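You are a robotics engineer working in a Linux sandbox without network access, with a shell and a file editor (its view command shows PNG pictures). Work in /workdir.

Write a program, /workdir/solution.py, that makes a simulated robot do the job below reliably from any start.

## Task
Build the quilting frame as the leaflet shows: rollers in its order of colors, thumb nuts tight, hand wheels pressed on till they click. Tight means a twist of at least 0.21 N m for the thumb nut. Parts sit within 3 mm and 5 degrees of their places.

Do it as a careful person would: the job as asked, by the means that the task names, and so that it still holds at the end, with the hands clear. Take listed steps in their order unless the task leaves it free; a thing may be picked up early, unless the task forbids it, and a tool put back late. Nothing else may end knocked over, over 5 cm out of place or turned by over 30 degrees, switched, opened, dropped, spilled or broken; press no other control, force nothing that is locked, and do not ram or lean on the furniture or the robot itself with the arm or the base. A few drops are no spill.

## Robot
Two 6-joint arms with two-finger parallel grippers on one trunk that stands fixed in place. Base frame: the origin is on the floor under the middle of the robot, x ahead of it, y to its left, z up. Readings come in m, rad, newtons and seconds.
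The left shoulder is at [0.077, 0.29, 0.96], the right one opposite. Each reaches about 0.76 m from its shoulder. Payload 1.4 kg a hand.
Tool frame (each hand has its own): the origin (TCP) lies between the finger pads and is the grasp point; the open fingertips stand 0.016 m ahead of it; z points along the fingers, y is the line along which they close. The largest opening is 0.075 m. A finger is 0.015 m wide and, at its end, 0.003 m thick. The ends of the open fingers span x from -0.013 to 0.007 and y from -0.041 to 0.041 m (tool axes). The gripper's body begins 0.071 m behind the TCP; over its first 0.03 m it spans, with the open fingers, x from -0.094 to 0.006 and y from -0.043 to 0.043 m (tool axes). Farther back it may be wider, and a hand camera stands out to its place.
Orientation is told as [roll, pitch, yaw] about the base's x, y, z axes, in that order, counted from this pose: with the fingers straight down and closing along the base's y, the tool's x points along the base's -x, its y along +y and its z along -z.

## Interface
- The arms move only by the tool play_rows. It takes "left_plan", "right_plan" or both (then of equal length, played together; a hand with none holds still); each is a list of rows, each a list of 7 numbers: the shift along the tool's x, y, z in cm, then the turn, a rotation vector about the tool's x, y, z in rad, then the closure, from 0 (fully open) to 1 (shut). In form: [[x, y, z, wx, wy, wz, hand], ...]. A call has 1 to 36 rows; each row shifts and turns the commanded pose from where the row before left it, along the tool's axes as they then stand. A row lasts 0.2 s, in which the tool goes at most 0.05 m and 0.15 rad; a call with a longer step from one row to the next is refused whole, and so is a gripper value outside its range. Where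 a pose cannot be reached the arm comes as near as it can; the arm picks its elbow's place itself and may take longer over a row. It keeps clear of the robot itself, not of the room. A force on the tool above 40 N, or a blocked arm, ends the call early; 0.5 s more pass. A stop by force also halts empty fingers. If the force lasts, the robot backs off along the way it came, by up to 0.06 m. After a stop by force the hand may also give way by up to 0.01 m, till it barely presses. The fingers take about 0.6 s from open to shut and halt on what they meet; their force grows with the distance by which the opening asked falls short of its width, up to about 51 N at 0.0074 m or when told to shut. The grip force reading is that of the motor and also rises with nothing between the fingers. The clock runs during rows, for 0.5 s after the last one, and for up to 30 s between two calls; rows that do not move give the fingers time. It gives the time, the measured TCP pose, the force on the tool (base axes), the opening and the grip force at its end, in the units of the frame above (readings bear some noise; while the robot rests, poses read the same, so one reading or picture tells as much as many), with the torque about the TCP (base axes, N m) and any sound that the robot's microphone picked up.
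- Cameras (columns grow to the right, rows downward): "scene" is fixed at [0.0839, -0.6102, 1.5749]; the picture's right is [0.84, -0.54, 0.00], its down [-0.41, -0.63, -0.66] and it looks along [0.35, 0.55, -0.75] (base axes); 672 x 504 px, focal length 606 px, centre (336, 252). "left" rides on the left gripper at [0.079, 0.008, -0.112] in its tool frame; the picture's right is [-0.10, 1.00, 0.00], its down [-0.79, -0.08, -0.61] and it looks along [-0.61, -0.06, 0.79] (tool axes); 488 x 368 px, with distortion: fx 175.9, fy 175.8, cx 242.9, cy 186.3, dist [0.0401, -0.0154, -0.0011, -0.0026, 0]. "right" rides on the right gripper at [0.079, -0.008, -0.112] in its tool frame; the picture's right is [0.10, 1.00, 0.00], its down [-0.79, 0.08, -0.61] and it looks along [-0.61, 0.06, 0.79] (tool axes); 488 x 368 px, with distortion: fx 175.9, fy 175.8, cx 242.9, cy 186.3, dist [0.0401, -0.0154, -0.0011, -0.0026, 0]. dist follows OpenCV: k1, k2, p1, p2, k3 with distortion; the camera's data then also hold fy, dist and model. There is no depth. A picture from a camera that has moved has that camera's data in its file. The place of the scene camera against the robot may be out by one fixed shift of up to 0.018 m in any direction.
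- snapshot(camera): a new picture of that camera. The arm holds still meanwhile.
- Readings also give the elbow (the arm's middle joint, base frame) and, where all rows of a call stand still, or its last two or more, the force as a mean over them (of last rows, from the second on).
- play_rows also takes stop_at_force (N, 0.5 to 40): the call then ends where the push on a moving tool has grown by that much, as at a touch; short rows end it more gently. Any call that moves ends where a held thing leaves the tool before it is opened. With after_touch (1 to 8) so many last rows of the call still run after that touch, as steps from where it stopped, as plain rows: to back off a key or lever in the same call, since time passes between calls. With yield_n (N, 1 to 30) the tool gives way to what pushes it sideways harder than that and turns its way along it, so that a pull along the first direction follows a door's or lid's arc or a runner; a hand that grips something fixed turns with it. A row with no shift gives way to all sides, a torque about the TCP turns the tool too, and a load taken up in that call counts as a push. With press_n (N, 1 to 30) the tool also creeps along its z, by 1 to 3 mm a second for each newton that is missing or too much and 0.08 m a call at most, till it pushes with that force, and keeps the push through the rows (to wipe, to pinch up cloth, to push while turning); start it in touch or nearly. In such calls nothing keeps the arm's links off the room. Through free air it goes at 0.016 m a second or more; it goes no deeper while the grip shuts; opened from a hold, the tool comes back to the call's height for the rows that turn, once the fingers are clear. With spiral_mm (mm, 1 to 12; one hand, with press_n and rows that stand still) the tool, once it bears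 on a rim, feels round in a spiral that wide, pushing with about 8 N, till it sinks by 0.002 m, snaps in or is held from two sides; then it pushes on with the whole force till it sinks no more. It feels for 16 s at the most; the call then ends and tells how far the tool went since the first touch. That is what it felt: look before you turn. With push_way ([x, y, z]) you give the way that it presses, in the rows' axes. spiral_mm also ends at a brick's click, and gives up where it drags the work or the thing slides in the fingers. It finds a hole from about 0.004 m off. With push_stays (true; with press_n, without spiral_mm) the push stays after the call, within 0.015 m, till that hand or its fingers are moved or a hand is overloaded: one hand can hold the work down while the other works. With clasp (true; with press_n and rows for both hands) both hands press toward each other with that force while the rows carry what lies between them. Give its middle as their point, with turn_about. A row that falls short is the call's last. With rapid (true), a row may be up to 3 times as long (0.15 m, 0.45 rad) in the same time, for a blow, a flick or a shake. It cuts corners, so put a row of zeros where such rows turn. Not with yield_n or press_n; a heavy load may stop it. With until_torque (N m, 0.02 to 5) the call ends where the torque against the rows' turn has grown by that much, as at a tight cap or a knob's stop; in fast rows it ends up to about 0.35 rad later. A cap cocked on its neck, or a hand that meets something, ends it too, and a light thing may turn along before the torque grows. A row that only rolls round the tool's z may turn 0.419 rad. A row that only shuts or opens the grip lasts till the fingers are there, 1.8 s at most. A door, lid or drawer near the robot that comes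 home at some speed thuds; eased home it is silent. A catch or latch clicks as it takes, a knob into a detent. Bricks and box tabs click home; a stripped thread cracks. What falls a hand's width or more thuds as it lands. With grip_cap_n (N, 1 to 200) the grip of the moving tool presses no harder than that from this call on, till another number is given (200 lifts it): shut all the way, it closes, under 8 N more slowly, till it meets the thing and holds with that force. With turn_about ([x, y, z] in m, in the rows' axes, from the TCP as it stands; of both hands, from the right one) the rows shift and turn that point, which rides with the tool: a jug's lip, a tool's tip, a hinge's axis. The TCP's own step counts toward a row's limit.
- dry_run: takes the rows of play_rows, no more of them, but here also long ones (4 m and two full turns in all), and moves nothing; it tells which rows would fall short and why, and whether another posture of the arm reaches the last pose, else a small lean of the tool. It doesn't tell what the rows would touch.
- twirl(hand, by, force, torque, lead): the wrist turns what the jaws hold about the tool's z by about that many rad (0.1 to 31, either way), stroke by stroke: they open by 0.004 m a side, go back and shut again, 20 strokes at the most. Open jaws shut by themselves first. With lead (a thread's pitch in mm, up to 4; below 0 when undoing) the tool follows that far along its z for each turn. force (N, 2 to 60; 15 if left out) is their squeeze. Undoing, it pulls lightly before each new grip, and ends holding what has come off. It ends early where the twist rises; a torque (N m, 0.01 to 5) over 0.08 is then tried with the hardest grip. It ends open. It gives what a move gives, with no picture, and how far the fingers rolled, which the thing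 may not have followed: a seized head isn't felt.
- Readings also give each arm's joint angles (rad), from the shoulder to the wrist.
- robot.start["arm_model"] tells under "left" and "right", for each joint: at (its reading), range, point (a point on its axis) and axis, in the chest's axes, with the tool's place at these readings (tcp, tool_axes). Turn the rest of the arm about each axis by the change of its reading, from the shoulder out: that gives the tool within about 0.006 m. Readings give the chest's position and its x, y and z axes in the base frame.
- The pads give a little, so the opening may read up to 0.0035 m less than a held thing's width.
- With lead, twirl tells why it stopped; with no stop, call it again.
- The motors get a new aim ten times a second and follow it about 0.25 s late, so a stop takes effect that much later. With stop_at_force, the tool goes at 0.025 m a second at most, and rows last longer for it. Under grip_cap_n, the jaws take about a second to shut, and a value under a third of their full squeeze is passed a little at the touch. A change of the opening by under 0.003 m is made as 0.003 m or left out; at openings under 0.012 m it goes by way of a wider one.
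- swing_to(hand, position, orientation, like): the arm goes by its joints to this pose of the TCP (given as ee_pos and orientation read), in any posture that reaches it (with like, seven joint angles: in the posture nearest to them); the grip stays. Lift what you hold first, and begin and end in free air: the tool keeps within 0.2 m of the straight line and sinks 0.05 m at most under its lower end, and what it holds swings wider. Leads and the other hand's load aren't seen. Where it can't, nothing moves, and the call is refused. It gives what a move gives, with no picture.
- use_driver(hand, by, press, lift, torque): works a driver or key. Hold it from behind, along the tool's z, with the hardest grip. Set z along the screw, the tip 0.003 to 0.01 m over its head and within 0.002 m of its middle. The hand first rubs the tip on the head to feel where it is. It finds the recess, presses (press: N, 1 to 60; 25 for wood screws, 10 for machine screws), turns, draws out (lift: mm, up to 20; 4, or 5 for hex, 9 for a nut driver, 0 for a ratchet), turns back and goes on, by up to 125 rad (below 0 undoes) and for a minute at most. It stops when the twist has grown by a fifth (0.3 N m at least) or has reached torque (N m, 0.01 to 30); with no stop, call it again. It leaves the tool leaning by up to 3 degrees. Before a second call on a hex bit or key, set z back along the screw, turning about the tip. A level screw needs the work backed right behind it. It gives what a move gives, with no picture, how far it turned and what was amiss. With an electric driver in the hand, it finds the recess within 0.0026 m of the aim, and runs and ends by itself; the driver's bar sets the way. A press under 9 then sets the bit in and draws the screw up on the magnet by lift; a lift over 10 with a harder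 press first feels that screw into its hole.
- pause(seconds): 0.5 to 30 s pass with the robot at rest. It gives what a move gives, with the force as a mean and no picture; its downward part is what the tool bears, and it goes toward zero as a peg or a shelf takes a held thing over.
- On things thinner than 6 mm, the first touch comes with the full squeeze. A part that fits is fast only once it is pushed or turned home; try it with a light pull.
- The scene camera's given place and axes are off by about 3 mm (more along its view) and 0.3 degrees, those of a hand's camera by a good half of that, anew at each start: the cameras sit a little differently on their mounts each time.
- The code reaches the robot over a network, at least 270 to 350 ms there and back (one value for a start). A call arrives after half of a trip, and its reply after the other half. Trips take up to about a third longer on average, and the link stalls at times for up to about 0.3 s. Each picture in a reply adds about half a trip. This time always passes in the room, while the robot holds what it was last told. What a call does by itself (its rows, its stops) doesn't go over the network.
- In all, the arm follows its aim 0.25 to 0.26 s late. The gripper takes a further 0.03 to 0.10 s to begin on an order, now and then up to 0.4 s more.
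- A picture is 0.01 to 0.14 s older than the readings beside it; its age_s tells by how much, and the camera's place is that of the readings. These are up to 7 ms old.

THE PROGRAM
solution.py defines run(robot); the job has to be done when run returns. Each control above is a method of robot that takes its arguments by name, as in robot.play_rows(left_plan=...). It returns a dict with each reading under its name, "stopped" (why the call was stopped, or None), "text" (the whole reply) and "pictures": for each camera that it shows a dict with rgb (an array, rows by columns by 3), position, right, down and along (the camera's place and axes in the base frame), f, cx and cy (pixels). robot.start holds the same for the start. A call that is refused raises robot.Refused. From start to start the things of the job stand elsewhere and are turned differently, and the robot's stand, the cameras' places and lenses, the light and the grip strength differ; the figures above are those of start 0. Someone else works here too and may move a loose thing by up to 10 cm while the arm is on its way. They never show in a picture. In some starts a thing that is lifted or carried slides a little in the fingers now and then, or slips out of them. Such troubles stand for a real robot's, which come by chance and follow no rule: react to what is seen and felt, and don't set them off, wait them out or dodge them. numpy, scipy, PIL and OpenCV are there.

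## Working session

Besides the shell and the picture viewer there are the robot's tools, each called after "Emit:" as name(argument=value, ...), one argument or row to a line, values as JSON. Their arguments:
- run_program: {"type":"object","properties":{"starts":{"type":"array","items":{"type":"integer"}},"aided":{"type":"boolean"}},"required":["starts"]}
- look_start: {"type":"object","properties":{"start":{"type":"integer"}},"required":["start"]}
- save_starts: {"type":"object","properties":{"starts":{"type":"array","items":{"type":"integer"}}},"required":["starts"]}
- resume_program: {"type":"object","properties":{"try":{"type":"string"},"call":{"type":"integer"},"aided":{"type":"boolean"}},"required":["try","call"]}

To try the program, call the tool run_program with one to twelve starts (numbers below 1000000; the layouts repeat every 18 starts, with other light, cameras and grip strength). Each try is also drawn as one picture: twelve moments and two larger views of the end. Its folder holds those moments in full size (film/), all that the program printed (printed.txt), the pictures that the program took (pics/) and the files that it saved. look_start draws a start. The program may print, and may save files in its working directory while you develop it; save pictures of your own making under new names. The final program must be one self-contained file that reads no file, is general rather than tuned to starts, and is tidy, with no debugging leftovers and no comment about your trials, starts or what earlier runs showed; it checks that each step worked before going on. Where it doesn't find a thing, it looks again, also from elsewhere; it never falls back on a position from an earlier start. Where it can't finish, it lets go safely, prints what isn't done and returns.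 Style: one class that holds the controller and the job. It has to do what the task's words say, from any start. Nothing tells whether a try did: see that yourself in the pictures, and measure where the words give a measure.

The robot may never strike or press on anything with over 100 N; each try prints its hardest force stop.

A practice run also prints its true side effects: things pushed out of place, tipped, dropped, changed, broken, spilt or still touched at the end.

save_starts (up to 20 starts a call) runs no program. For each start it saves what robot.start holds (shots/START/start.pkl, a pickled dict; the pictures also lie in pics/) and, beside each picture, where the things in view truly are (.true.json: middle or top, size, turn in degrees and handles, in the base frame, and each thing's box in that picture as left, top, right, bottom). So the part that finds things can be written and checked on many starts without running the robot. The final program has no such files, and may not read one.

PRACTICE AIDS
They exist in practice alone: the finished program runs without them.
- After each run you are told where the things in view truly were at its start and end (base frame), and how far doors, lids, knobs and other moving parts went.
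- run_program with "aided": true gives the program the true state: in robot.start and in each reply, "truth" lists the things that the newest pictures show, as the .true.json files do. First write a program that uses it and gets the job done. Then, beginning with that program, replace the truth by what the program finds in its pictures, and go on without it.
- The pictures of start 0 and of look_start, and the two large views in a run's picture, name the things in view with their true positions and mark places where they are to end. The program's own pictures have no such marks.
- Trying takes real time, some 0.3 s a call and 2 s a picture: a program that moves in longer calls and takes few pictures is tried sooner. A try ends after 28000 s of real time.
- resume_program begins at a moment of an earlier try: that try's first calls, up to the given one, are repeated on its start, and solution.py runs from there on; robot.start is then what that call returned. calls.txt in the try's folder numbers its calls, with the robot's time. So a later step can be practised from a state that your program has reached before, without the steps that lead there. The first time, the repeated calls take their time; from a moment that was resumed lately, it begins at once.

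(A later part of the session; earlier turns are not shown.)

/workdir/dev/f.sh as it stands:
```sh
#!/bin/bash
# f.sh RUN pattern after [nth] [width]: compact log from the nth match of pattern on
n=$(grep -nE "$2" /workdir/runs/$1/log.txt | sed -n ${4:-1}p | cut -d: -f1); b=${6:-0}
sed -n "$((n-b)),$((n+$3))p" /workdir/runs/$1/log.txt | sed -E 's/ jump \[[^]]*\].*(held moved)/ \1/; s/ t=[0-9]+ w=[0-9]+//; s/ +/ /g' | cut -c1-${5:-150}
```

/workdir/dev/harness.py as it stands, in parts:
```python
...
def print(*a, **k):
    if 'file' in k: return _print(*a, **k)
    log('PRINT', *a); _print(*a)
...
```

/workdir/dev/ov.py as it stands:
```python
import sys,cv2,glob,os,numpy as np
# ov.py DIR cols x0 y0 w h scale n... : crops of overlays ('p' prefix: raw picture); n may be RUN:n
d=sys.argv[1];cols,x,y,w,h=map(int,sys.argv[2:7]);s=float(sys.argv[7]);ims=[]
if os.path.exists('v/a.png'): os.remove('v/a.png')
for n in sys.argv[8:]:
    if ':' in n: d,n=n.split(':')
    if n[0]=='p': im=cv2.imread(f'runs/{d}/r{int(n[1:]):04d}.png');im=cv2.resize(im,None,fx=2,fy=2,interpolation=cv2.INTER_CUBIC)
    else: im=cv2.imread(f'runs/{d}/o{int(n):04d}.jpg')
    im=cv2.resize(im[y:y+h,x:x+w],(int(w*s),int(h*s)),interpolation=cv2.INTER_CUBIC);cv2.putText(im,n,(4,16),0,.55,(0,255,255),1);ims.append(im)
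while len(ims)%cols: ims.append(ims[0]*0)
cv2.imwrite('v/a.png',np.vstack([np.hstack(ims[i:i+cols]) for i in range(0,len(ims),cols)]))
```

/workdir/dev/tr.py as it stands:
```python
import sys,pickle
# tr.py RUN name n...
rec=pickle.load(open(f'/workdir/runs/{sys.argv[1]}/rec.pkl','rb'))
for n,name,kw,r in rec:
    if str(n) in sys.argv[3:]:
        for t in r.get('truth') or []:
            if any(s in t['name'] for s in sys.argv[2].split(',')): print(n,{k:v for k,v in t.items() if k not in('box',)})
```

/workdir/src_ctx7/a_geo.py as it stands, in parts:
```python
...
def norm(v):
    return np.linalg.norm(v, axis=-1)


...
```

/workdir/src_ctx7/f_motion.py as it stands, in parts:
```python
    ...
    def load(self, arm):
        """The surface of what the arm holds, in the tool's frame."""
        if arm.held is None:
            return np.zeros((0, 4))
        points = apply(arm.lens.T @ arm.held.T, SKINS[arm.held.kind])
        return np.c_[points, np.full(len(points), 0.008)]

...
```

```bash
cd /workdir && dev/f.sh 027_start45 "PUT cheek" 62 2 170; echo ------; dev/f.sh 027_start41 "PUT cheek" 36 2 170
```

```text
[99] PUT cheek [0. 0.1 0.018]
[99] TAKE cheek [ 0.506 -0.181 0.74 ] right merit 0.78 [-3.064 0. 38.571] tilt 50
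[101] look 101 right jump [-0.442 0.12 -0.796 0.044 -0.155 0.069] ba7/240 or8/52 bl9/19 ch7/119 ch6/130 ra9/127 ra10/47 wh9/11 nu6/44
[103] steer r err [ 1.5 0. 1.2 -0. -0.3 -0.1] F [-0.5, 0.2, 2.6] z 75.9
[104] look 104 right jump [ 0.422 -0.293 0.655 0.093 -0.155 0.035] ba7/266 or8/49 bl9/14 ch6/144 ch7/171 ra9/63 wh8/5 nu6/40
[105] steer r err [-0.8 -0.4 -0.4 -0.1 0.2 -0.1] F [-3.6, -1.6, 3.0] z 56.2
[106] steer r err [ 0.5 -0.8 0.9 0. 0.1 -0.2] F [-1.9, 0.4, 2.4] z 39.5
[107] jaws [('r', 0, 0.0197, 56.0)]
[109] look 109 right held moved [ 0.15 -0.018 -0.42 -0.002 -0.376 -0.188]
[109] truth cheek belief-true [-1.2 1.6 0.7] yaw -0.0 [0.504, -0.185, 0.832] -89.0 1 [0.804, 0.861]
[111] look 111 right held moved [ 0.034 -0.183 -0.001 0.096 -0.005 -0.017]
[112] steer r err [-1.1 -2.2 -2.7 -0.7 0.6 0.4] F [-1.0, -1.3, 0.7] z 153.5
[113] steer r err [-1.1 -1.1 0.2 -0.3 0.5 0.2] F [-0.4, -2.0, 1.3] z 152.4
[114] look 114 right held moved [ 0.031 -0.069 -0.025 0.04 0.001 0.004]
[115] steer r err [-0.2 -2.3 0.3 -0.3 0.3 0. ] F [3.7, 2.8, -0.2] z 149.5
[116] steer r err [-0.6 -2.6 -3.4 -0.4 0.1 -0.1] F [7.2, 6.3, 1.8] z 142.8
[117] steer r err [ 0.2 -0.6 1. -0.2 -0.2 -0. ] F [-6.4, -9.3, -2.2] z 144.2
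[118] steer r err [-0.3 -1.1 0.3 -0.4 0. -0. ] F [-0.2, -0.5, 1.3] z 140.5
[119] steer r err [-0.6 -1.3 -2.9 -0.4 0.1 -0.1] F [1.6, 1.9, 0.2] z 133.2
[120] look 120 right held moved [-0.04 0.014 -0.06 0.269 0.021 0.05 ]
[121] steer r err [-0.3 -1.1 -0.2 0. 0.2 -0.1] F [4.6, 5.9, -0.5] z 127.0
[122] steer r err [ 0.8 -0.4 -1.7 0.2 0. -0.2] F [-8.3, -8.4, -0.8] z 105.5
[123] steer r err [ 0. -1.2 -1.8 -0.2 0.4 -0.2] F [-3.7, -3.9, -0.4] z 85.3
[124] steer r err [ 0.5 -0.8 -2.6 -0. 0.3 -0.2] F [1.3, 1.4, -0.2] z 66.6
[125] steer r err [ 0.5 -0.8 -0.4 -0. 0.2 -0.2] F [-1.6, -0.4, 1.2] z 60.8
[126] steer r err [ 1.8 -1.3 1.5 -0.1 -0.4 -0.6] F [-7.3, -6.2, 3.1] z 57.6
[127] look 127 right held moved [ 0.031 -0.133 0.124 -0.1 -0.034 -0.006]
[127] truth cheek belief-true [0.7 0.9 1. ] yaw -0.9 [0.541, 0.091, 0.787] -90.0 1 [0.758, 0.816]
[128] jaws [('r', 0.03, 0.0296, 0.1)]
[130] look 130 right jump [-0.17 -0.314 -1.445 -0.016 0.106 0.105] ba8/168 or5/60 bl8/82 ch8/93 cr8/104 wh7/78 wh9/19
[130] SEATED cheek out 1.1 match 0.82 shown 93
[130] truth cheek belief-true [-1.4 1.3 -0. ] yaw -0.4 [0.541, 0.091, 0.785] -90.0 0 [0.758, 0.813]
[130] CHECKPOINT k1
[130] PUT cheek [ 0. -0.1 0.018]
[130] TAKE cheek [ 0.484 -0.248 0.74 ] right merit 0.79 [-1.368 0. 39.759] tilt 20
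[132] look 132 right jump [-0.34 -0.256 -0.373 -0.058 -0.072 -0.118] ba8/306 bl7/4 ch8/57 ch9/155 ra9/69 ra9/117 nu7/35 nu7/37
[134] steer r err [ 0.6 -0.7 -0.3 0.1 -0.3 -0.4] F [-0.1, -1.0, -0.3] z 76.2
[135] look 135 right jump [ 0.105 -0.165 0.68 -0.022 -0.115 -0.016] ba8/276 ch8/51 ch9/164 ra9/56 ra8/105 nu7/36 nu8/39 nu5/22 nu4/18
[136] steer r err [ 0.3 1.3 -2.1 0. 0. -0.1] F [-5.1, -1.7, 2.6] z 56.0
[137] steer r err [ 1.7 1.4 -0.9 0. -0.2 -0. ] F [0.2, -0.6, 1.8] z 38.9
[138] jaws [('r', 0, 0.0197, 55.9)]
[140] look 140 right held moved [ 0.807 -0.047 0.307 0.377 -0.26 -0.653]
[140] truth cheek belief-true [-1.9 3.4 0.1] yaw -1.4 [0.486, -0.248, 0.834] -91.0 1 [0.806, 0.862]
[142] look 142 right held moved [ 0.095 0.021 0.099 -0.073 0.014 0.043]
[143] steer r err [-0.6 -0.5 -1.8 -0.2 0.2 0.2] F [0.4, 0.2, -0.3] z 154.2
[144] steer r err [-0.7 -0.7 -0. -0.3 0.2 0.1] F [-1.4, 0.0, -2.5] z 152.0
[145] look 145 right held moved [ 0.037 -0.004 -0.017 0.009 0.014 0.036]
[146] steer r err [ 0.2 -0.3 -1.6 -0.1 -0.2 0.1] F [0.0, -0.5, -2.3] z 147.4
[147] steer r err [-1.6 -0.2 -1.2 -0.4 0.1 0.2] F [3.2, 0.6, 0.1] z 144.8
[148] steer r err [ 0. 0.7 -0.7 -0.3 -0.1 0. ] F [-4.6, -2.2, -1.0] z 142.3
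 !! 149 play_rows stopped in row 4 (right hand): the held thing left the tool; the commanded pose is now the measured one {}
[149] steer r err [-0.2 0.2 -4.4 -0.3 -0.1 0. ] F [1.1, -0.1, -0.1] z 135.6
PRINT Mishap: the right hand was stopped: stopped in row 4 (right hand): the held thing left the tool; the commanded pose is now the measured one.
[151] CHECKPOINT lost151
[157] look 153 right jump [-0.1 -0.587 0.007 0.126 -0.12 -0.051] ba8/406 or8/68 bl9/62 ch7/194 ra9/75 ra9/133 cr7/20 wh8/40 wh8/6 nu7/28 nu8/35 nu6/41
[157] look 155 right jump [ 0.692 0.148 0.4 -0.268 0.021 0.042] ba7/242 bl6/19 ch8/65 ra7/57 cr3/5 wh9/15 wh9/9
[157] look 157 scene jump [-0.096 -0.058 0.013 -0.002 -0.009 0.005] ba6/223 or2/41 bl6/61 ch8/107 ra10/125 ra10/126 cr6/22 wh7/71 st8/14 wh9/15 wh10/13 nu8/28 nu8/26 nu8/
[171] look 159 right jump [-0.599 0.097 0.501 0.089 -0.015 -0.014] ba6/162 or9/4 ch8/28 ra9/74 ra9/127 cr8/8 nu8/26 nu8/29 nu9/14
[171] look 161 right jump [ 0.084 0.619 0.408 -0.004 -0.137 0.118] ba7/231 bl6/12 ch8/58 ra9/119 ra9/119 cr6/7 wh8/20 st7/27 wh8/5 wh9/19 nu7/32 wa8/6 wa6/4 wa8/6
[171] look 163 right jump [ 0.323 -0.582 -0.528 -0.016 -0.039 0.05 ] ba6/362 or5/12 bl6/26 ch8/85 ra8/51 cr5/15 wh8/15 st7/21 wh9/25 wa7/6 wa7/6
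[171] look 166 left jump [-1.543 -0.71 0.089 -0.052 -0.04 -0.013] ba6/253 or9/121 bl10/119 ch6/153 ra8/4 ra8/20 cr8/157 wh8/77 nu9/14 nu8/12
[171] look 168 left jump [-0.28 -0.188 -0.178 -0.031 -0.136 -0.081] ba6/203 or8/87 bl8/99 ch6/194 cr8/160 wh8/95 st8/130 wh9/40 wh9/13 wh9/46 wa8/27 wa7/18 wa8/22 wa6/14
[171] look 170 left jump [-0.247 0.797 0.146 -0.114 0.118 0.005] ba4/18 or9/137 bl9/118 cr7/127 wh7/114 st7/109 wh9/40 wh9/29 wh9/19 wa8/36 wa9/21 wa9/28 wa6/16
------
[65] PUT cheek [ 0. -0.1 0.018]
[65] TAKE cheek [ 0.502 -0.173 0.74 ] right merit 0.79 [-1.368 0. 39.759] tilt 20
[67] look 67 right jump [ 0.175 -0.255 -0.263 0.04 -0.112 -0.124] ba9/371 ch8/114 ch8/156 ra8/117 ra8/141 cr6/4 wh9/27 nu7/31 nu8/35 nu8/17
[69] steer r err [ 1.3 0.2 0.9 -0.1 0.1 -0.3] F [-0.1, 0.0, 1.9] z 77.4
[70] look 70 right jump [ 0.048 1.157 1.192 0.087 -0.156 0.044] ba8/372 ch8/98 ch8/167 ra8/126 ra8/145 wh8/8 nu7/13 nu7/35 nu8/17
[71] steer r err [ 1.9 1.5 1. -0. -0.1 -0.2] F [-1.0, 0.6, 2.9] z 59.1
[72] steer r err [ 1.8 1.3 0.4 -0. -0.1 -0.2] F [0.0, 0.0, 2.6] z 40.2
[73] jaws [('r', 0, 0.0196, 54.6)]
[75] look 75 right held moved [ 0.069 0.925 1.019 0.1 0.09 -0.029]
[75] truth cheek belief-true [-4. 0.8 0.6] yaw -1.3 [0.507, -0.172, 0.832] -91.0 0 [0.804, 0.86]
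[77] look 77 right held moved [-0.109 -0.308 0.025 0.151 -0.056 -0.085]
[78] steer r err [-1.2 0.6 -1.4 -0. 0.3 0.3] F [8.6, 3.3, -0.1] z 155.4
[79] steer r err [-0.4 0.8 -1.4 0. 0.2 0.3] F [8.5, 3.7, 0.0] z 151.4
[80] look 80 right held moved [-0.059 -0.092 -0.014 0.058 -0.035 -0.07 ]
[81] steer r err [-0.7 0.8 -2.7 -0.1 0.2 0.2] F [9.4, 4.3, -0.3] z 147.3
[82] steer r err [-1.1 -0.9 -1.6 -0.1 0.1 0.1] F [10.6, 4.6, -0.7] z 145.4
[83] steer r err [ 0.7 -0.1 0.2 0. -0.2 0.1] F [-7.2, -2.9, -2.3] z 144.2
[84] steer r err [ 0.5 -0.2 1. -0. 0. 0.1] F [-0.6, -0.9, 0.7] z 142.0
[85] steer r err [ 0.4 -0.3 1.4 -0. 0. 0.1] F [1.6, 0.2, -0.8] z 138.4
[86] look 86 right held moved [-0.043 -0.045 -0.043 0.054 -0.024 -0.042]
[87] steer r err [ 0.3 -0. 0.4 -0.2 0.2 0.1] F [-1.0, -1.2, -2.0] z 128.4
 !! 88 play_rows stopped in row 13 (right hand): the held thing left the tool; the commanded pose is now the measured one {}
[88] steer r err [ 3.2 1.7 3.6 0.1 -0.5 0.2] F [1.4, 0.3, 0.5] z 111.6
PRINT Mishap: the right hand was stopped: stopped in row 13 (right hand): the held thing left the tool; the commanded pose is now the measured one.
[90] CHECKPOINT lost90
[96] look 92 right jump [ 0.299 -0.326 -0.046 -0.005 -0.101 -0.101] ba8/420 or9/51 bl8/29 ch8/197 ra8/130 ra8/123 cr5/38 wh9/9 wh9/32 nu8/35 nu9/24 nu7/15
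[96] look 94 right jump [ 0.171 0.648 0.24 -0.079 0.016 0.083] ba7/244 or7/8 bl3/6 ch8/74 ra8/22 cr4/35 wh8/7 wh9/15 wh7/17
[96] look 96 scene jump [-0.076 -0.031 0.024 0.001 -0.003 -0.002] ba6/196 or3/28 bl10/33 ch8/89 ra10/123 ra10/122 cr3/24 wh10/6 st8/17 wh10/22 nu9/28 nu9/27 nu8/29 nu9/24
[110] look 98 right jump [-0.3 0.203 0.351 -0.01 -0.099 0.045] ba4/177 ch9/46 ra9/124 ra8/74 nu7/29 nu7/23 nu8/16
[110] look 100 right jump [-0.334 0.908 -0.565 0.026 0.05 0.044] ba7/254 or8/8 ch8/112 ra10/120 ra9/102 cr8/8 wh9/11 nu8/36 nu8/27 nu8/9
[110] look 102 right jump [-0.065 0.072 0.101 0.036 -0.128 0.052] ba8/377 or7/74 bl9/74 ch8/115 ra8/99 ra8/81 cr4/110 wh5/38 st7/50 wh9/20 wh7/32 nu8/24 wa7/10 wa7/9 wa8/
[110] look 105 left jump [-0.473 0.64 -0.184 -0.009 -0.15 -0.156] ba7/309 or8/120 bl10/52 ch6/141 ra9/93 ra9/75 cr8/157 wh10/49 st9/59 wh9/36 wh9/33 nu6/17 nu7/14 nu8/4 w
[110] look 107 left jump [ 0.192 0.143 -0.15 0.115 -0.105 0.274] ba6/215 or9/96 bl8/58 ch6/207 cr7/155 wh9/54 st8/69 wh9/23 wh9/40 wh9/53 wa8/23 wa8/19 wa8/15 wa3/5
[110] look 109 left jump [ 0.043 -0.186 -0.406 -0.034 0.021 0.003] or8/38 bl9/40 cr8/166 wh10/34 st8/67 wh8/26 wh9/46 wh9/47 wa8/25 wa9/20 wa8/16 wa5/8
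[110] look 110 scene jump [-0.091 0.003 0.006 -0.001 -0.005 -0.002] ba6/195 or3/29 bl10/29 ch8/88 ra10/123 ra10/122 cr3/26 wh10/11 st9/18 wh10/22 nu9/28 nu9/27 nu8/29 nu9
[110] FIND cheek (array([0.673, 0.011, 0.75 ]), array([-0., 1., -0.])) ['0.55/0.60', '0.15/0.20', '0.06/0.12', '0.02/0.08']
[110] truth cheek belief-true [119. -78.1 -8. ] yaw -89.1 [0.554, 0.089, 0.785] -89.0 0 [0.758, 0.813]
```

```bash
cd /workdir && dev/f.sh 027_start45 "PUT cheek" 62 1 150; python3 dev/tr.py 027_start45 cheek,base 40 43 49 52
```

```text
[16] PUT cheek [0. 0.1 0.018]
[16] TAKE cheek [ 0.553 -0.2 0.74 ] right merit 0.78 [-3.064 0. 38.571] tilt 50
[19] look 19 right jump [-0.003 0.628 -0.801 0.17 -0.186 -0.261] ba8/204 or8/14 ch8/101 ch6/120 ra9/145 ra9/59 cr5/9 nu6/17
[21] steer r err [-1.1 -0.7 -0.7 -0.2 0.6 -0.1] F [0.8, -0.9, 2.0] z 74.0
[22] look 22 right jump [ 0.271 0.193 -0.07 0.065 -0.143 -0.055] ba8/212 or8/6 ch6/145 ch7/161 ra9/110 cr7/8 nu6/15
[23] steer r err [-0.9 -0.2 -0.3 -0.2 0.4 -0.3] F [0.8, 0.0, 2.1] z 56.3
[24] steer r err [-0.4 0.2 0.6 -0. 0.1 -0.2] F [-2.1, -0.8, 2.9] z 39.3
[25] jaws [('r', 0, 0.0197, 56.7)]
[27] look 27 right held moved [ 0.186 0.435 -0.92 0.273 -0.355 -0.34 ]
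[27] truth cheek belief-true [-1.5 2.1 1.5] yaw -3.5 [0.549, -0.202, 0.833] -93.0 1 [0.804, 0.863]
[29] look 29 right held moved [-0.271 1.283 3.75 -0.525 -0.288 0.088]
[30] steer r err [-1.7 -0.8 0.2 -0.6 0.4 0.2] F [4.3, 4.3, 0.3] z 154.1
[31] steer r err [-2. -1.5 -0.7 -0.8 0.5 -0. ] F [5.5, 6.6, 2.0] z 149.2
[32] look 32 right held moved [-0.059 0.463 0.249 -0.415 -0.054 0.079]
[33] steer r err [ 0.6 0.4 -0.1 -0.1 0.2 0.1] F [-8.1, -8.6, -1.8] z 146.5
[34] steer r err [ 0.4 0.1 2. 0. -0.1 0.2] F [5.3, 6.1, 2.4] z 145.6
[35] steer r err [ 0.4 -0.3 2.8 -0.1 -0.1 0.3] F [-1.3, -1.3, 4.6] z 143.4
[36] steer r err [ 1.2 -1. 4.1 -0.8 -0.8 0.1] F [-6.6, -2.1, 6.2] z 141.7
[37] steer r err [ 1. -1.2 6.8 -0.8 -0.9 0.1] F [-3.4, 3.0, 10.7] z 140.4
[38] look 38 right held moved [-0.062 0.733 -0.076 0.081 -0.009 0.062]
PRINT The cheek catches on its way in.
[40] look 40 right held moved [-0.03 0.266 0.295 -0.549 -0.055 0.047]
[41] steer r err [-2.7 -0.2 -4.5 -0.5 0.7 0.1] F [-4.3, -4.7, -0.4] z 148.0
[42] steer r err [-0.1 -0.1 -1.4 0.2 0.1 -0. ] F [5.9, 8.3, 1.1] z 147.1
[43] look 43 right held moved [-0.014 0.281 0.051 -0.169 -0.027 0.015]
[44] steer r err [ 0.1 -0.4 0.7 0.1 0.1 -0. ] F [5.9, 7.1, 1.1] z 146.1
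[45] steer r err [-0.2 -0.7 2.4 0.2 -0. -0. ] F [-7.1, -5.5, -0.7] z 144.7
[46] steer r err [ 0.3 -1.3 3.2 -0. -0.2 -0.1] F [0.2, 1.8, 7.1] z 142.5
[47] steer r err [-0.1 -0.8 4.8 -0.5 -0.5 -0.1] F [-9.6, -8.4, 6.6] z 141.1
PRINT The cheek catches on its way in.
[49] look 49 right held moved [-0.068 0.882 0.197 -0.368 -0.028 0.008]
[50] steer r err [-1.6 -1.1 -1.8 -0.4 0.5 0.1] F [5.9, 7.8, -0.2] z 149.7
[51] steer r err [-1.5 -1. 0. -0.3 0.6 0.1] F [5.3, 7.2, 2.4] z 147.5
[52] look 52 right held moved [-0.022 0.115 -0.003 -0.024 -0.001 0.006]
[53] steer r err [-0.6 -1.2 0.6 -0.1 0.5 0.1] F [6.7, 5.9, 3.2] z 145.0
[54] steer r err [-0.6 -0.8 2.2 -0.1 0.5 0.1] F [3.6, 4.7, 3.1] z 143.6
[55] steer r err [-0.6 -0.8 4.5 -0. 0.5 0.1] F [1.0, 0.0, 3.1] z 142.8
[56] steer r err [ 2.3 0.3 1.6 0.4 -0.5 -0.2] F [-7.9, -8.4, -2.8] z 137.0
[57] steer r err [ 2.4 -0.1 0.4 0.1 -0.9 -0.8] F [0.6, 1.5, 3.1] z 131.8
[58] look 58 right held moved [-0.141 -0.06 0.023 0.124 0.085 0.017]
[59] steer r err [ 3. -0.6 4.4 -0.1 -1. -0.5] F [1.5, 1.9, 2.5] z 126.9
PRINT The cheek catches on its way in.
[61] look 61 right held moved [ 0.081 0.422 -0.546 1.697 0.073 0.126]
[61] look 61 right held moved [ 0.064 -0.257 -0.101 0.136 0.027 0.023]
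[62] steer r err [-4.5 1.3 -6.9 -0.2 1.9 1.1] F [-0.4, 3.9, -2.0] z 144.1
[63] steer r err [-4.3 0.9 -5.1 -0.1 1.4 1.1] F [5.4, 7.9, 1.5] z 141.9
[64] look 64 right held moved [ 0.26 -1.164 -0.638 0.478 -0.018 0.022]
[65] steer r err [-1. 1. -1.5 0.1 0.4 0.3] F [6.1, 6.2, 0.8] z 143.6
[66] steer r err [-0.6 0.5 0.4 0. 0.2 0.1] F [5.5, 6.3, 1.6] z 142.5
[67] steer r err [-0. 0.1 2.9 -0. -0.2 0. ] F [3.1, 4.9, 3.1] z 141.9
[68] steer r err [ 1. -0.4 1. -0.1 -0.7 0. ] F [0.2, 3.8, 4.9] z 137.1
[69] steer r err [ 0.8 0. 2.3 -0. -0.5 -0.1] F [1.3, 3.0, 5.5] z 134.4
[70] look 70 right held moved [-0.087 0.005 -0.277 -0.07 0.057 0.003]
[71] steer r err [ 0.9 -1. 9.7 -0.5 -1. -0.2] F [-8.1, -5.5, 12.0] z 132.5
PRINT The cheek catches on its way in.
[73] look 73 right held moved [ 0.042 1.551 -4.625 7.817 0.685 0.517]
[74] steer r err [ -6.8 -3.4 -11.5 -1.3 2.6 0.6] F [4.7, 7.6, -3.0] z 138.2
[75] steer r err [-6.1 -3.1 -8.6 -1.2 2. 0.6] F [2.5, 5.6, -1.7] z 137.0
[76] look 76 right held moved [ 0.03 0.307 0.39 -0.595 -0.122 -0.062]
[77] steer r err [-3.4 -0.5 -4. -0.6 0.4 0.3] F [2.4, 8.7, -1.8] z 138.4
[78] steer r err [-3.1 -0.1 -2.7 -0.5 0.5 0.2] F [-8.6, -4.0, 0.4] z 136.8
[79] steer r err [-2.5 -0. -2.2 -0.1 0.3 0.2] F [-3.5, 2.2, 1.9] z 134.2
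[80] steer r err [-1. 1.3 -0.9 -0.1 0.2 0.1] F [-7.0, -3.8, -1.2] z 132.5
40 {'name': 'frame base', 'centre': [0.543, -0.015, 0.792], 'size': [0.25, 0.225, 0.105], 'yaw': -92.0, 'tilt': 0, 'foot_top_z': [0.74, 0.845]}
40 {'name': 'side cheek', 'centre': [0.546, 0.087, 0.886], 'size': [0.02, 0.216, 0.055], 'yaw': -90.0, 'tilt': 1, 'foot_top_z': [0.856, 0.916]}
40 {'name': 'side cheek', 'centre': [0.485, -0.251, 0.767], 'size': [0.02, 0.216, 0.055], 'yaw': -91.0, 'tilt': 0, 'foot_top_z': [0.74, 0.795]}
43 {'name': 'frame base', 'centre': [0.543, -0.015, 0.792], 'size': [0.25, 0.225, 0.105], 'yaw': -92.0, 'tilt': 0, 'foot_top_z': [0.74, 0.845]}
43 {'name': 'side cheek', 'centre': [0.547, 0.087, 0.871], 'size': [0.02, 0.216, 0.055], 'yaw': -91.0, 'tilt': 1, 'foot_top_z': [0.843, 0.9]}
43 {'name': 'side cheek', 'centre': [0.485, -0.251, 0.767], 'size': [0.02, 0.216, 0.055], 'yaw': -91.0, 'tilt': 0, 'foot_top_z': [0.74, 0.795]}
49 {'name': 'frame base', 'centre': [0.543, -0.015, 0.792], 'size': [0.25, 0.225, 0.105], 'yaw': -92.0, 'tilt': 0, 'foot_top_z': [0.74, 0.845]}
49 {'name': 'side cheek', 'centre': [0.546, 0.088, 0.886], 'size': [0.02, 0.216, 0.055], 'yaw': -90.0, 'tilt': 1, 'foot_top_z': [0.856, 0.915]}
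49 {'name': 'side cheek', 'centre': [0.485, -0.251, 0.767], 'size': [0.02, 0.216, 0.055], 'yaw': -91.0, 'tilt': 0, 'foot_top_z': [0.74, 0.795]}
52 {'name': 'frame base', 'centre': [0.543, -0.015, 0.792], 'size': [0.25, 0.225, 0.105], 'yaw': -92.0, 'tilt': 0, 'foot_top_z': [0.74, 0.845]}
52 {'name': 'side cheek', 'centre': [0.545, 0.083, 0.872], 'size': [0.02, 0.216, 0.055], 'yaw': -91.0, 'tilt': 0, 'foot_top_z': [0.844, 0.9]}
52 {'name': 'side cheek', 'centre': [0.485, -0.251, 0.767], 'size': [0.02, 0.216, 0.055], 'yaw': -91.0, 'tilt': 0, 'foot_top_z': [0.74, 0.795]}
```

```bash
cd /workdir && python3 dev/ov.py 027_start45 2 130 130 760 560 0.95 27 29 32 43
```

```text
(no output)
```

View /workdir/v/a.png

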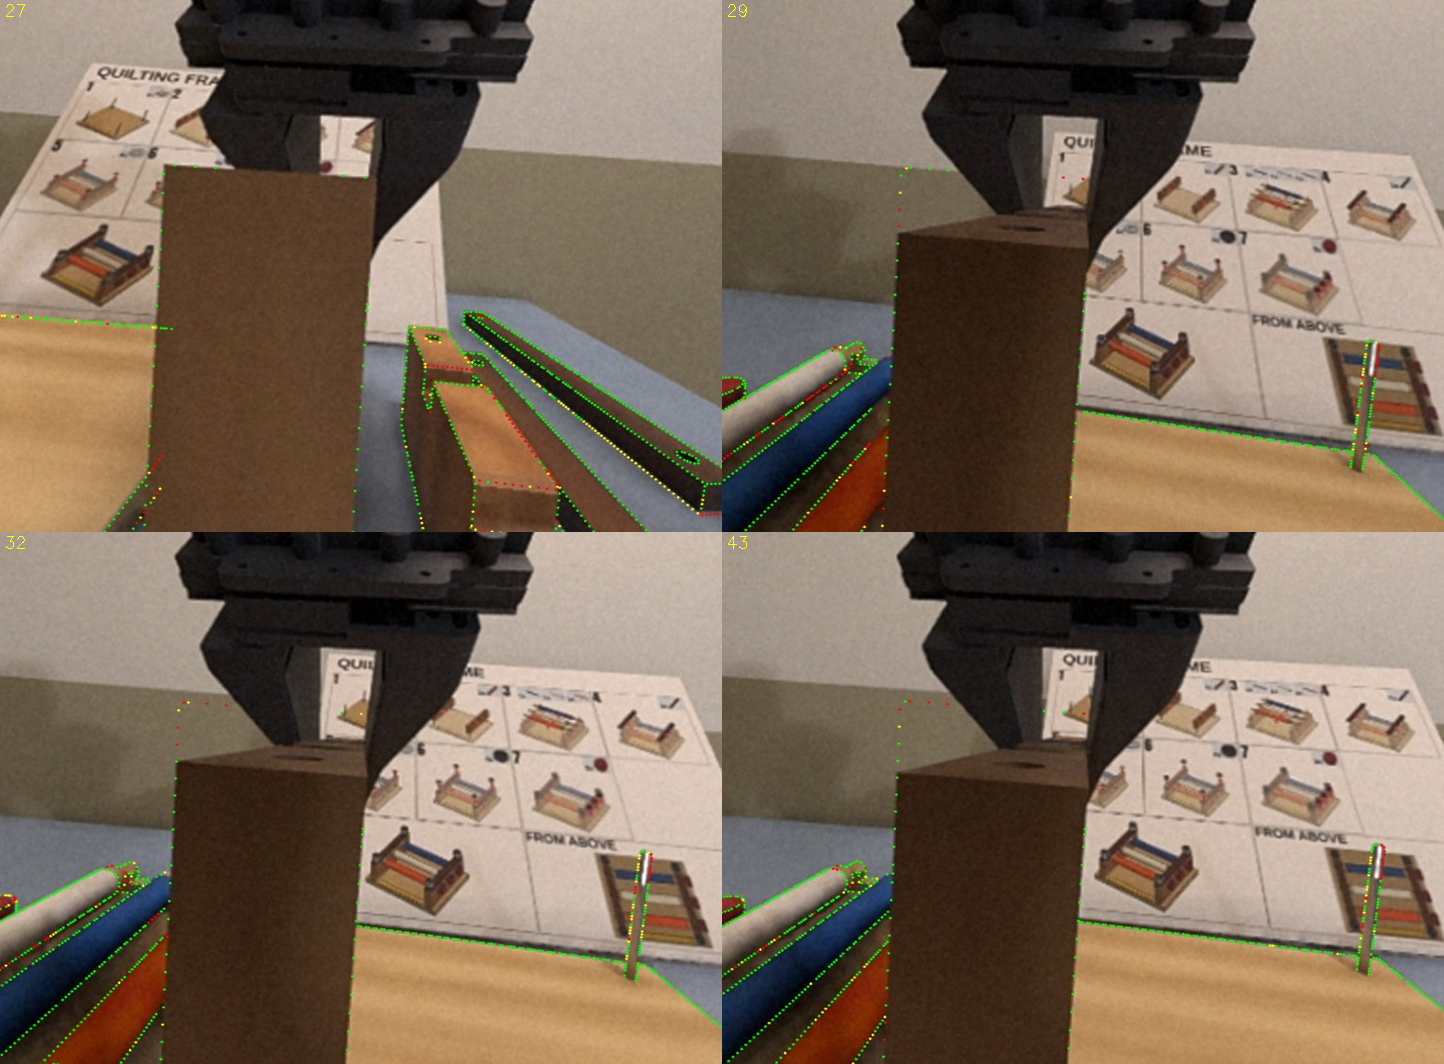

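```bash
cd /workdir && cat > dev/mv.py <<'E'
import sys,pickle,glob,numpy as np
# things that appear at a new place far from both hands
for d in sys.argv[1:]:
    try: rec=pickle.load(open(d+'/rec.pkl','rb'))
    except Exception: continue
    known={};hands=[];shut=[];out=[]
    for n,name,kw,r in rec:
        if 'left_ee_pos' in r:
            for a in('left','right'):
                if r[a+'_gripper_force']>10: shut.append(r[a+'_ee_pos'])
        for t in r.get('truth') or []:
            c=np.array(t['centre']);L=known.setdefault(t['name'],[])
            if not L or min(np.linalg.norm(c-p) for p in L)>0.012:
                if n>16 and c[2]<0.8 and (not shut or np.linalg.norm(np.array(shut)-c,axis=1).min()>0.05): out.append((n,t['name'],c.tolist(),t['tilt'],round(min([np.linalg.norm(c-p) for p in L]+[9]),3)))
                L.append(c)
    print(d.split('/')[-1],out[:5])
E
python3 dev/mv.py runs/02[3-7]*
```

```text
023_start1 [(95, 'frame base', [0.515, -0.028, 0.792], 0, np.float64(0.032))]
023_start3 [(18, 'thumb nut', [0.715, -0.422, 0.748], 0, np.float64(0.207)), (50, 'thumb nut', [0.738, -0.374, 0.748], 0, np.float64(0.053)), (80, 'roller cradle', [0.596, 0.23, 0.751], 0, 9), (95, 'frame base', [0.523, -0.015, 0.792], 0, np.float64(0.032)), (458, 'washer rest', [0.523, 0.443, 0.747], 0, 9)]
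023_start5 [(95, 'frame base', [0.531, -0.027, 0.792], 0, np.float64(0.029))]
023_start6 [(95, 'frame base', [0.514, -0.027, 0.792], 0, np.float64(0.025)), (251, 'cap rail', [0.626, -0.372, 0.747], 0, np.float64(0.053))]
024_start0 [(95, 'frame base', [0.524, -0.052, 0.792], 0, np.float64(0.042))]
024_start10 [(26, 'thumb nut', [0.578, -0.414, 0.748], 0, np.float64(0.072)), (26, 'thumb nut', [0.732, -0.354, 0.748], 0, np.float64(0.165)), (111, 'roller cradle', [0.551, 0.22, 0.751], 0, 9), (125, 'frame base', [0.532, -0.034, 0.792], 0, np.float64(0.018))]
024_start12 [(64, 'thumb nut', [0.558, -0.41, 0.748], 0, np.float64(0.12))]
024_start13 [(81, 'thumb nut', [0.541, -0.436, 0.748], 0, np.float64(0.12)), (81, 'thumb nut', [0.704, -0.384, 0.748], 0, np.float64(0.171)), (96, 'frame base', [0.522, -0.014, 0.792], 0, np.float64(0.012))]
024_start14 [(38, 'thumb nut', [0.478, -0.393, 0.748], 0, np.float64(0.057)), (115, 'frame base', [0.522, -0.032, 0.792], 0, np.float64(0.042)), (428, 'hand wheel', [0.49, 0.2, 0.754], 180, np.float64(0.152))]
024_start8 [(81, 'thumb nut', [0.726, -0.403, 0.748], 0, np.float64(0.131)), (81, 'thumb nut', [0.576, -0.395, 0.748], 0, np.float64(0.103)), (95, 'frame base', [0.535, -0.025, 0.792], 0, np.float64(0.018))]
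025_start14 [(346, 'frame base', [0.489, -0.033, 0.792], 0, 9), (346, 'side cheek', [0.507, 0.065, 0.785], 0, 9), (346, 'side cheek', [0.471, -0.131, 0.785], 0, np.float64(0.199)), (346, 'washer', [0.48, 0.458, 0.756], 0, 9), (346, 'washer', [0.532, 0.446, 0.756], 0, np.float64(0.053))]
026_start0 [(397, 'frame base', [0.496, -0.034, 0.792], 0, 9), (397, 'side cheek', [0.51, 0.064, 0.785], 0, 9), (397, 'side cheek', [0.479, -0.133, 0.785], 0, np.float64(0.199)), (397, 'hand wheel', [0.418, 0.333, 0.749], 0, 9), (397, 'hand wheel', [0.572, 0.337, 0.749], 0, np.float64(0.154))]
027_start37 [(81, 'thumb nut', [0.489, -0.414, 0.748], 0, np.float64(0.064)), (81, 'thumb nut', [0.546, -0.434, 0.748], 0, np.float64(0.06)), (81, 'thumb nut', [0.74, -0.395, 0.748], 0, np.float64(0.198)), (95, 'frame base', [0.532, -0.026, 0.792], 0, np.float64(0.019))]
027_start39 [(18, 'thumb nut', [0.715, -0.422, 0.748], 0, np.float64(0.207)), (18, 'thumb nut', [0.738, -0.374, 0.748], 0, np.float64(0.053)), (80, 'roller cradle', [0.596, 0.23, 0.751], 0, 9), (95, 'frame base', [0.525, -0.016, 0.792], 0, np.float64(0.031)), (274, 'washer rest', [0.523, 0.443, 0.747], 0, 9)]
027_start40 [(81, 'thumb nut', [0.514, -0.417, 0.748], 0, np.float64(0.073)), (81, 'thumb nut', [0.578, -0.423, 0.748], 0, np.float64(0.064)), (81, 'thumb nut', [0.776, -0.419, 0.748], 0, np.float64(0.198)), (95, 'frame base', [0.527, -0.028, 0.792], 0, np.float64(0.017))]
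027_start41 [(88, 'side cheek', [0.557, -0.11, 0.785], 0, np.float64(0.082))]
027_start42 [(81, 'thumb nut', [0.479, -0.406, 0.748], 0, np.float64(0.075))]
027_start43 [(95, 'frame base', [0.532, -0.038, 0.792], 0, np.float64(0.029)), (100, 'thumb nut', [0.697, -0.398, 0.748], 0, np.float64(0.174))]
027_start45 [(75, 'frame base', [0.532, -0.01, 0.792], 0, np.float64(0.012)), (149, 'side cheek', [0.539, -0.11, 0.785], 0, np.float64(0.085)), (181, 'thumb nut', [0.516, -0.356, 0.748], 0, np.float64(0.113))]
027_start51 [(95, 'frame base', [0.534, -0.023, 0.792], 0, np.float64(0.029))]
027_start52 [(81, 'thumb nut', [0.511, -0.435, 0.748], 0, np.float64(0.072)), (81, 'thumb nut', [0.579, -0.41, 0.748], 0, np.float64(0.072)), (95, 'frame base', [0.531, -0.011, 0.792], 0, np.float64(0.025))]
027_start53 [(81, 'thumb nut', [0.531, -0.425, 0.748], 0, np.float64(0.061)), (81, 'thumb nut', [0.595, -0.43, 0.748], 0, np.float64(0.064)), (81, 'thumb nut', [0.745, -0.424, 0.748], 0, np.float64(0.15)), (81, 'roller cradle', [0.58, 0.224, 0.751], 0, 9), (95, 'frame base', [0.517, -0.016, 0.792], 0, np.float64(0.034))]
```

```bash
cd /workdir && ls runs/027_start45/pics | head -12; ls runs/027_start45/pics | wc -l; cat runs/027_start45/pics/$(ls runs/027_start45/pics | grep json | sed -n 8p); head -5 runs/027_start45/calls.txt | cut -c1-200; du -sh runs; df -h . | tail -1; ls shots | head -30
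```

```text
000_left.json
000_left.png
000_right.json
000_right.png
000_scene.json
000_scene.png
001_scene.json
001_scene.png
005_right.json
005_right.png
007_right.json
007_right.png
292
{"position": [0.3742, 0.1268, 0.9842], "right": [0.2308, 0.9727, 0.0242], "down": [0.5213, -0.1446, 0.8411], "along": [0.8216, -0.1816, -0.5404], "f": 175.9, "cx": 242.9, "cy": 186.3, "fy": 175.8, "dist": [0.0401, -0.0154, -0.0011, -0.0026, 0], "model": "radial", "age_s": 0.022}1 0.2 s snapshot
2 4.6 s play_rows
3 9.4 s play_rows
4 9.8 s snapshot
5 13.2 s play_rows
1.8G	runs
/dev/vda        252G  3.4G   78G   5% /
0
1
10
11
12
13
14
15
16
17
2
3
4
5
6
7
8
9
```

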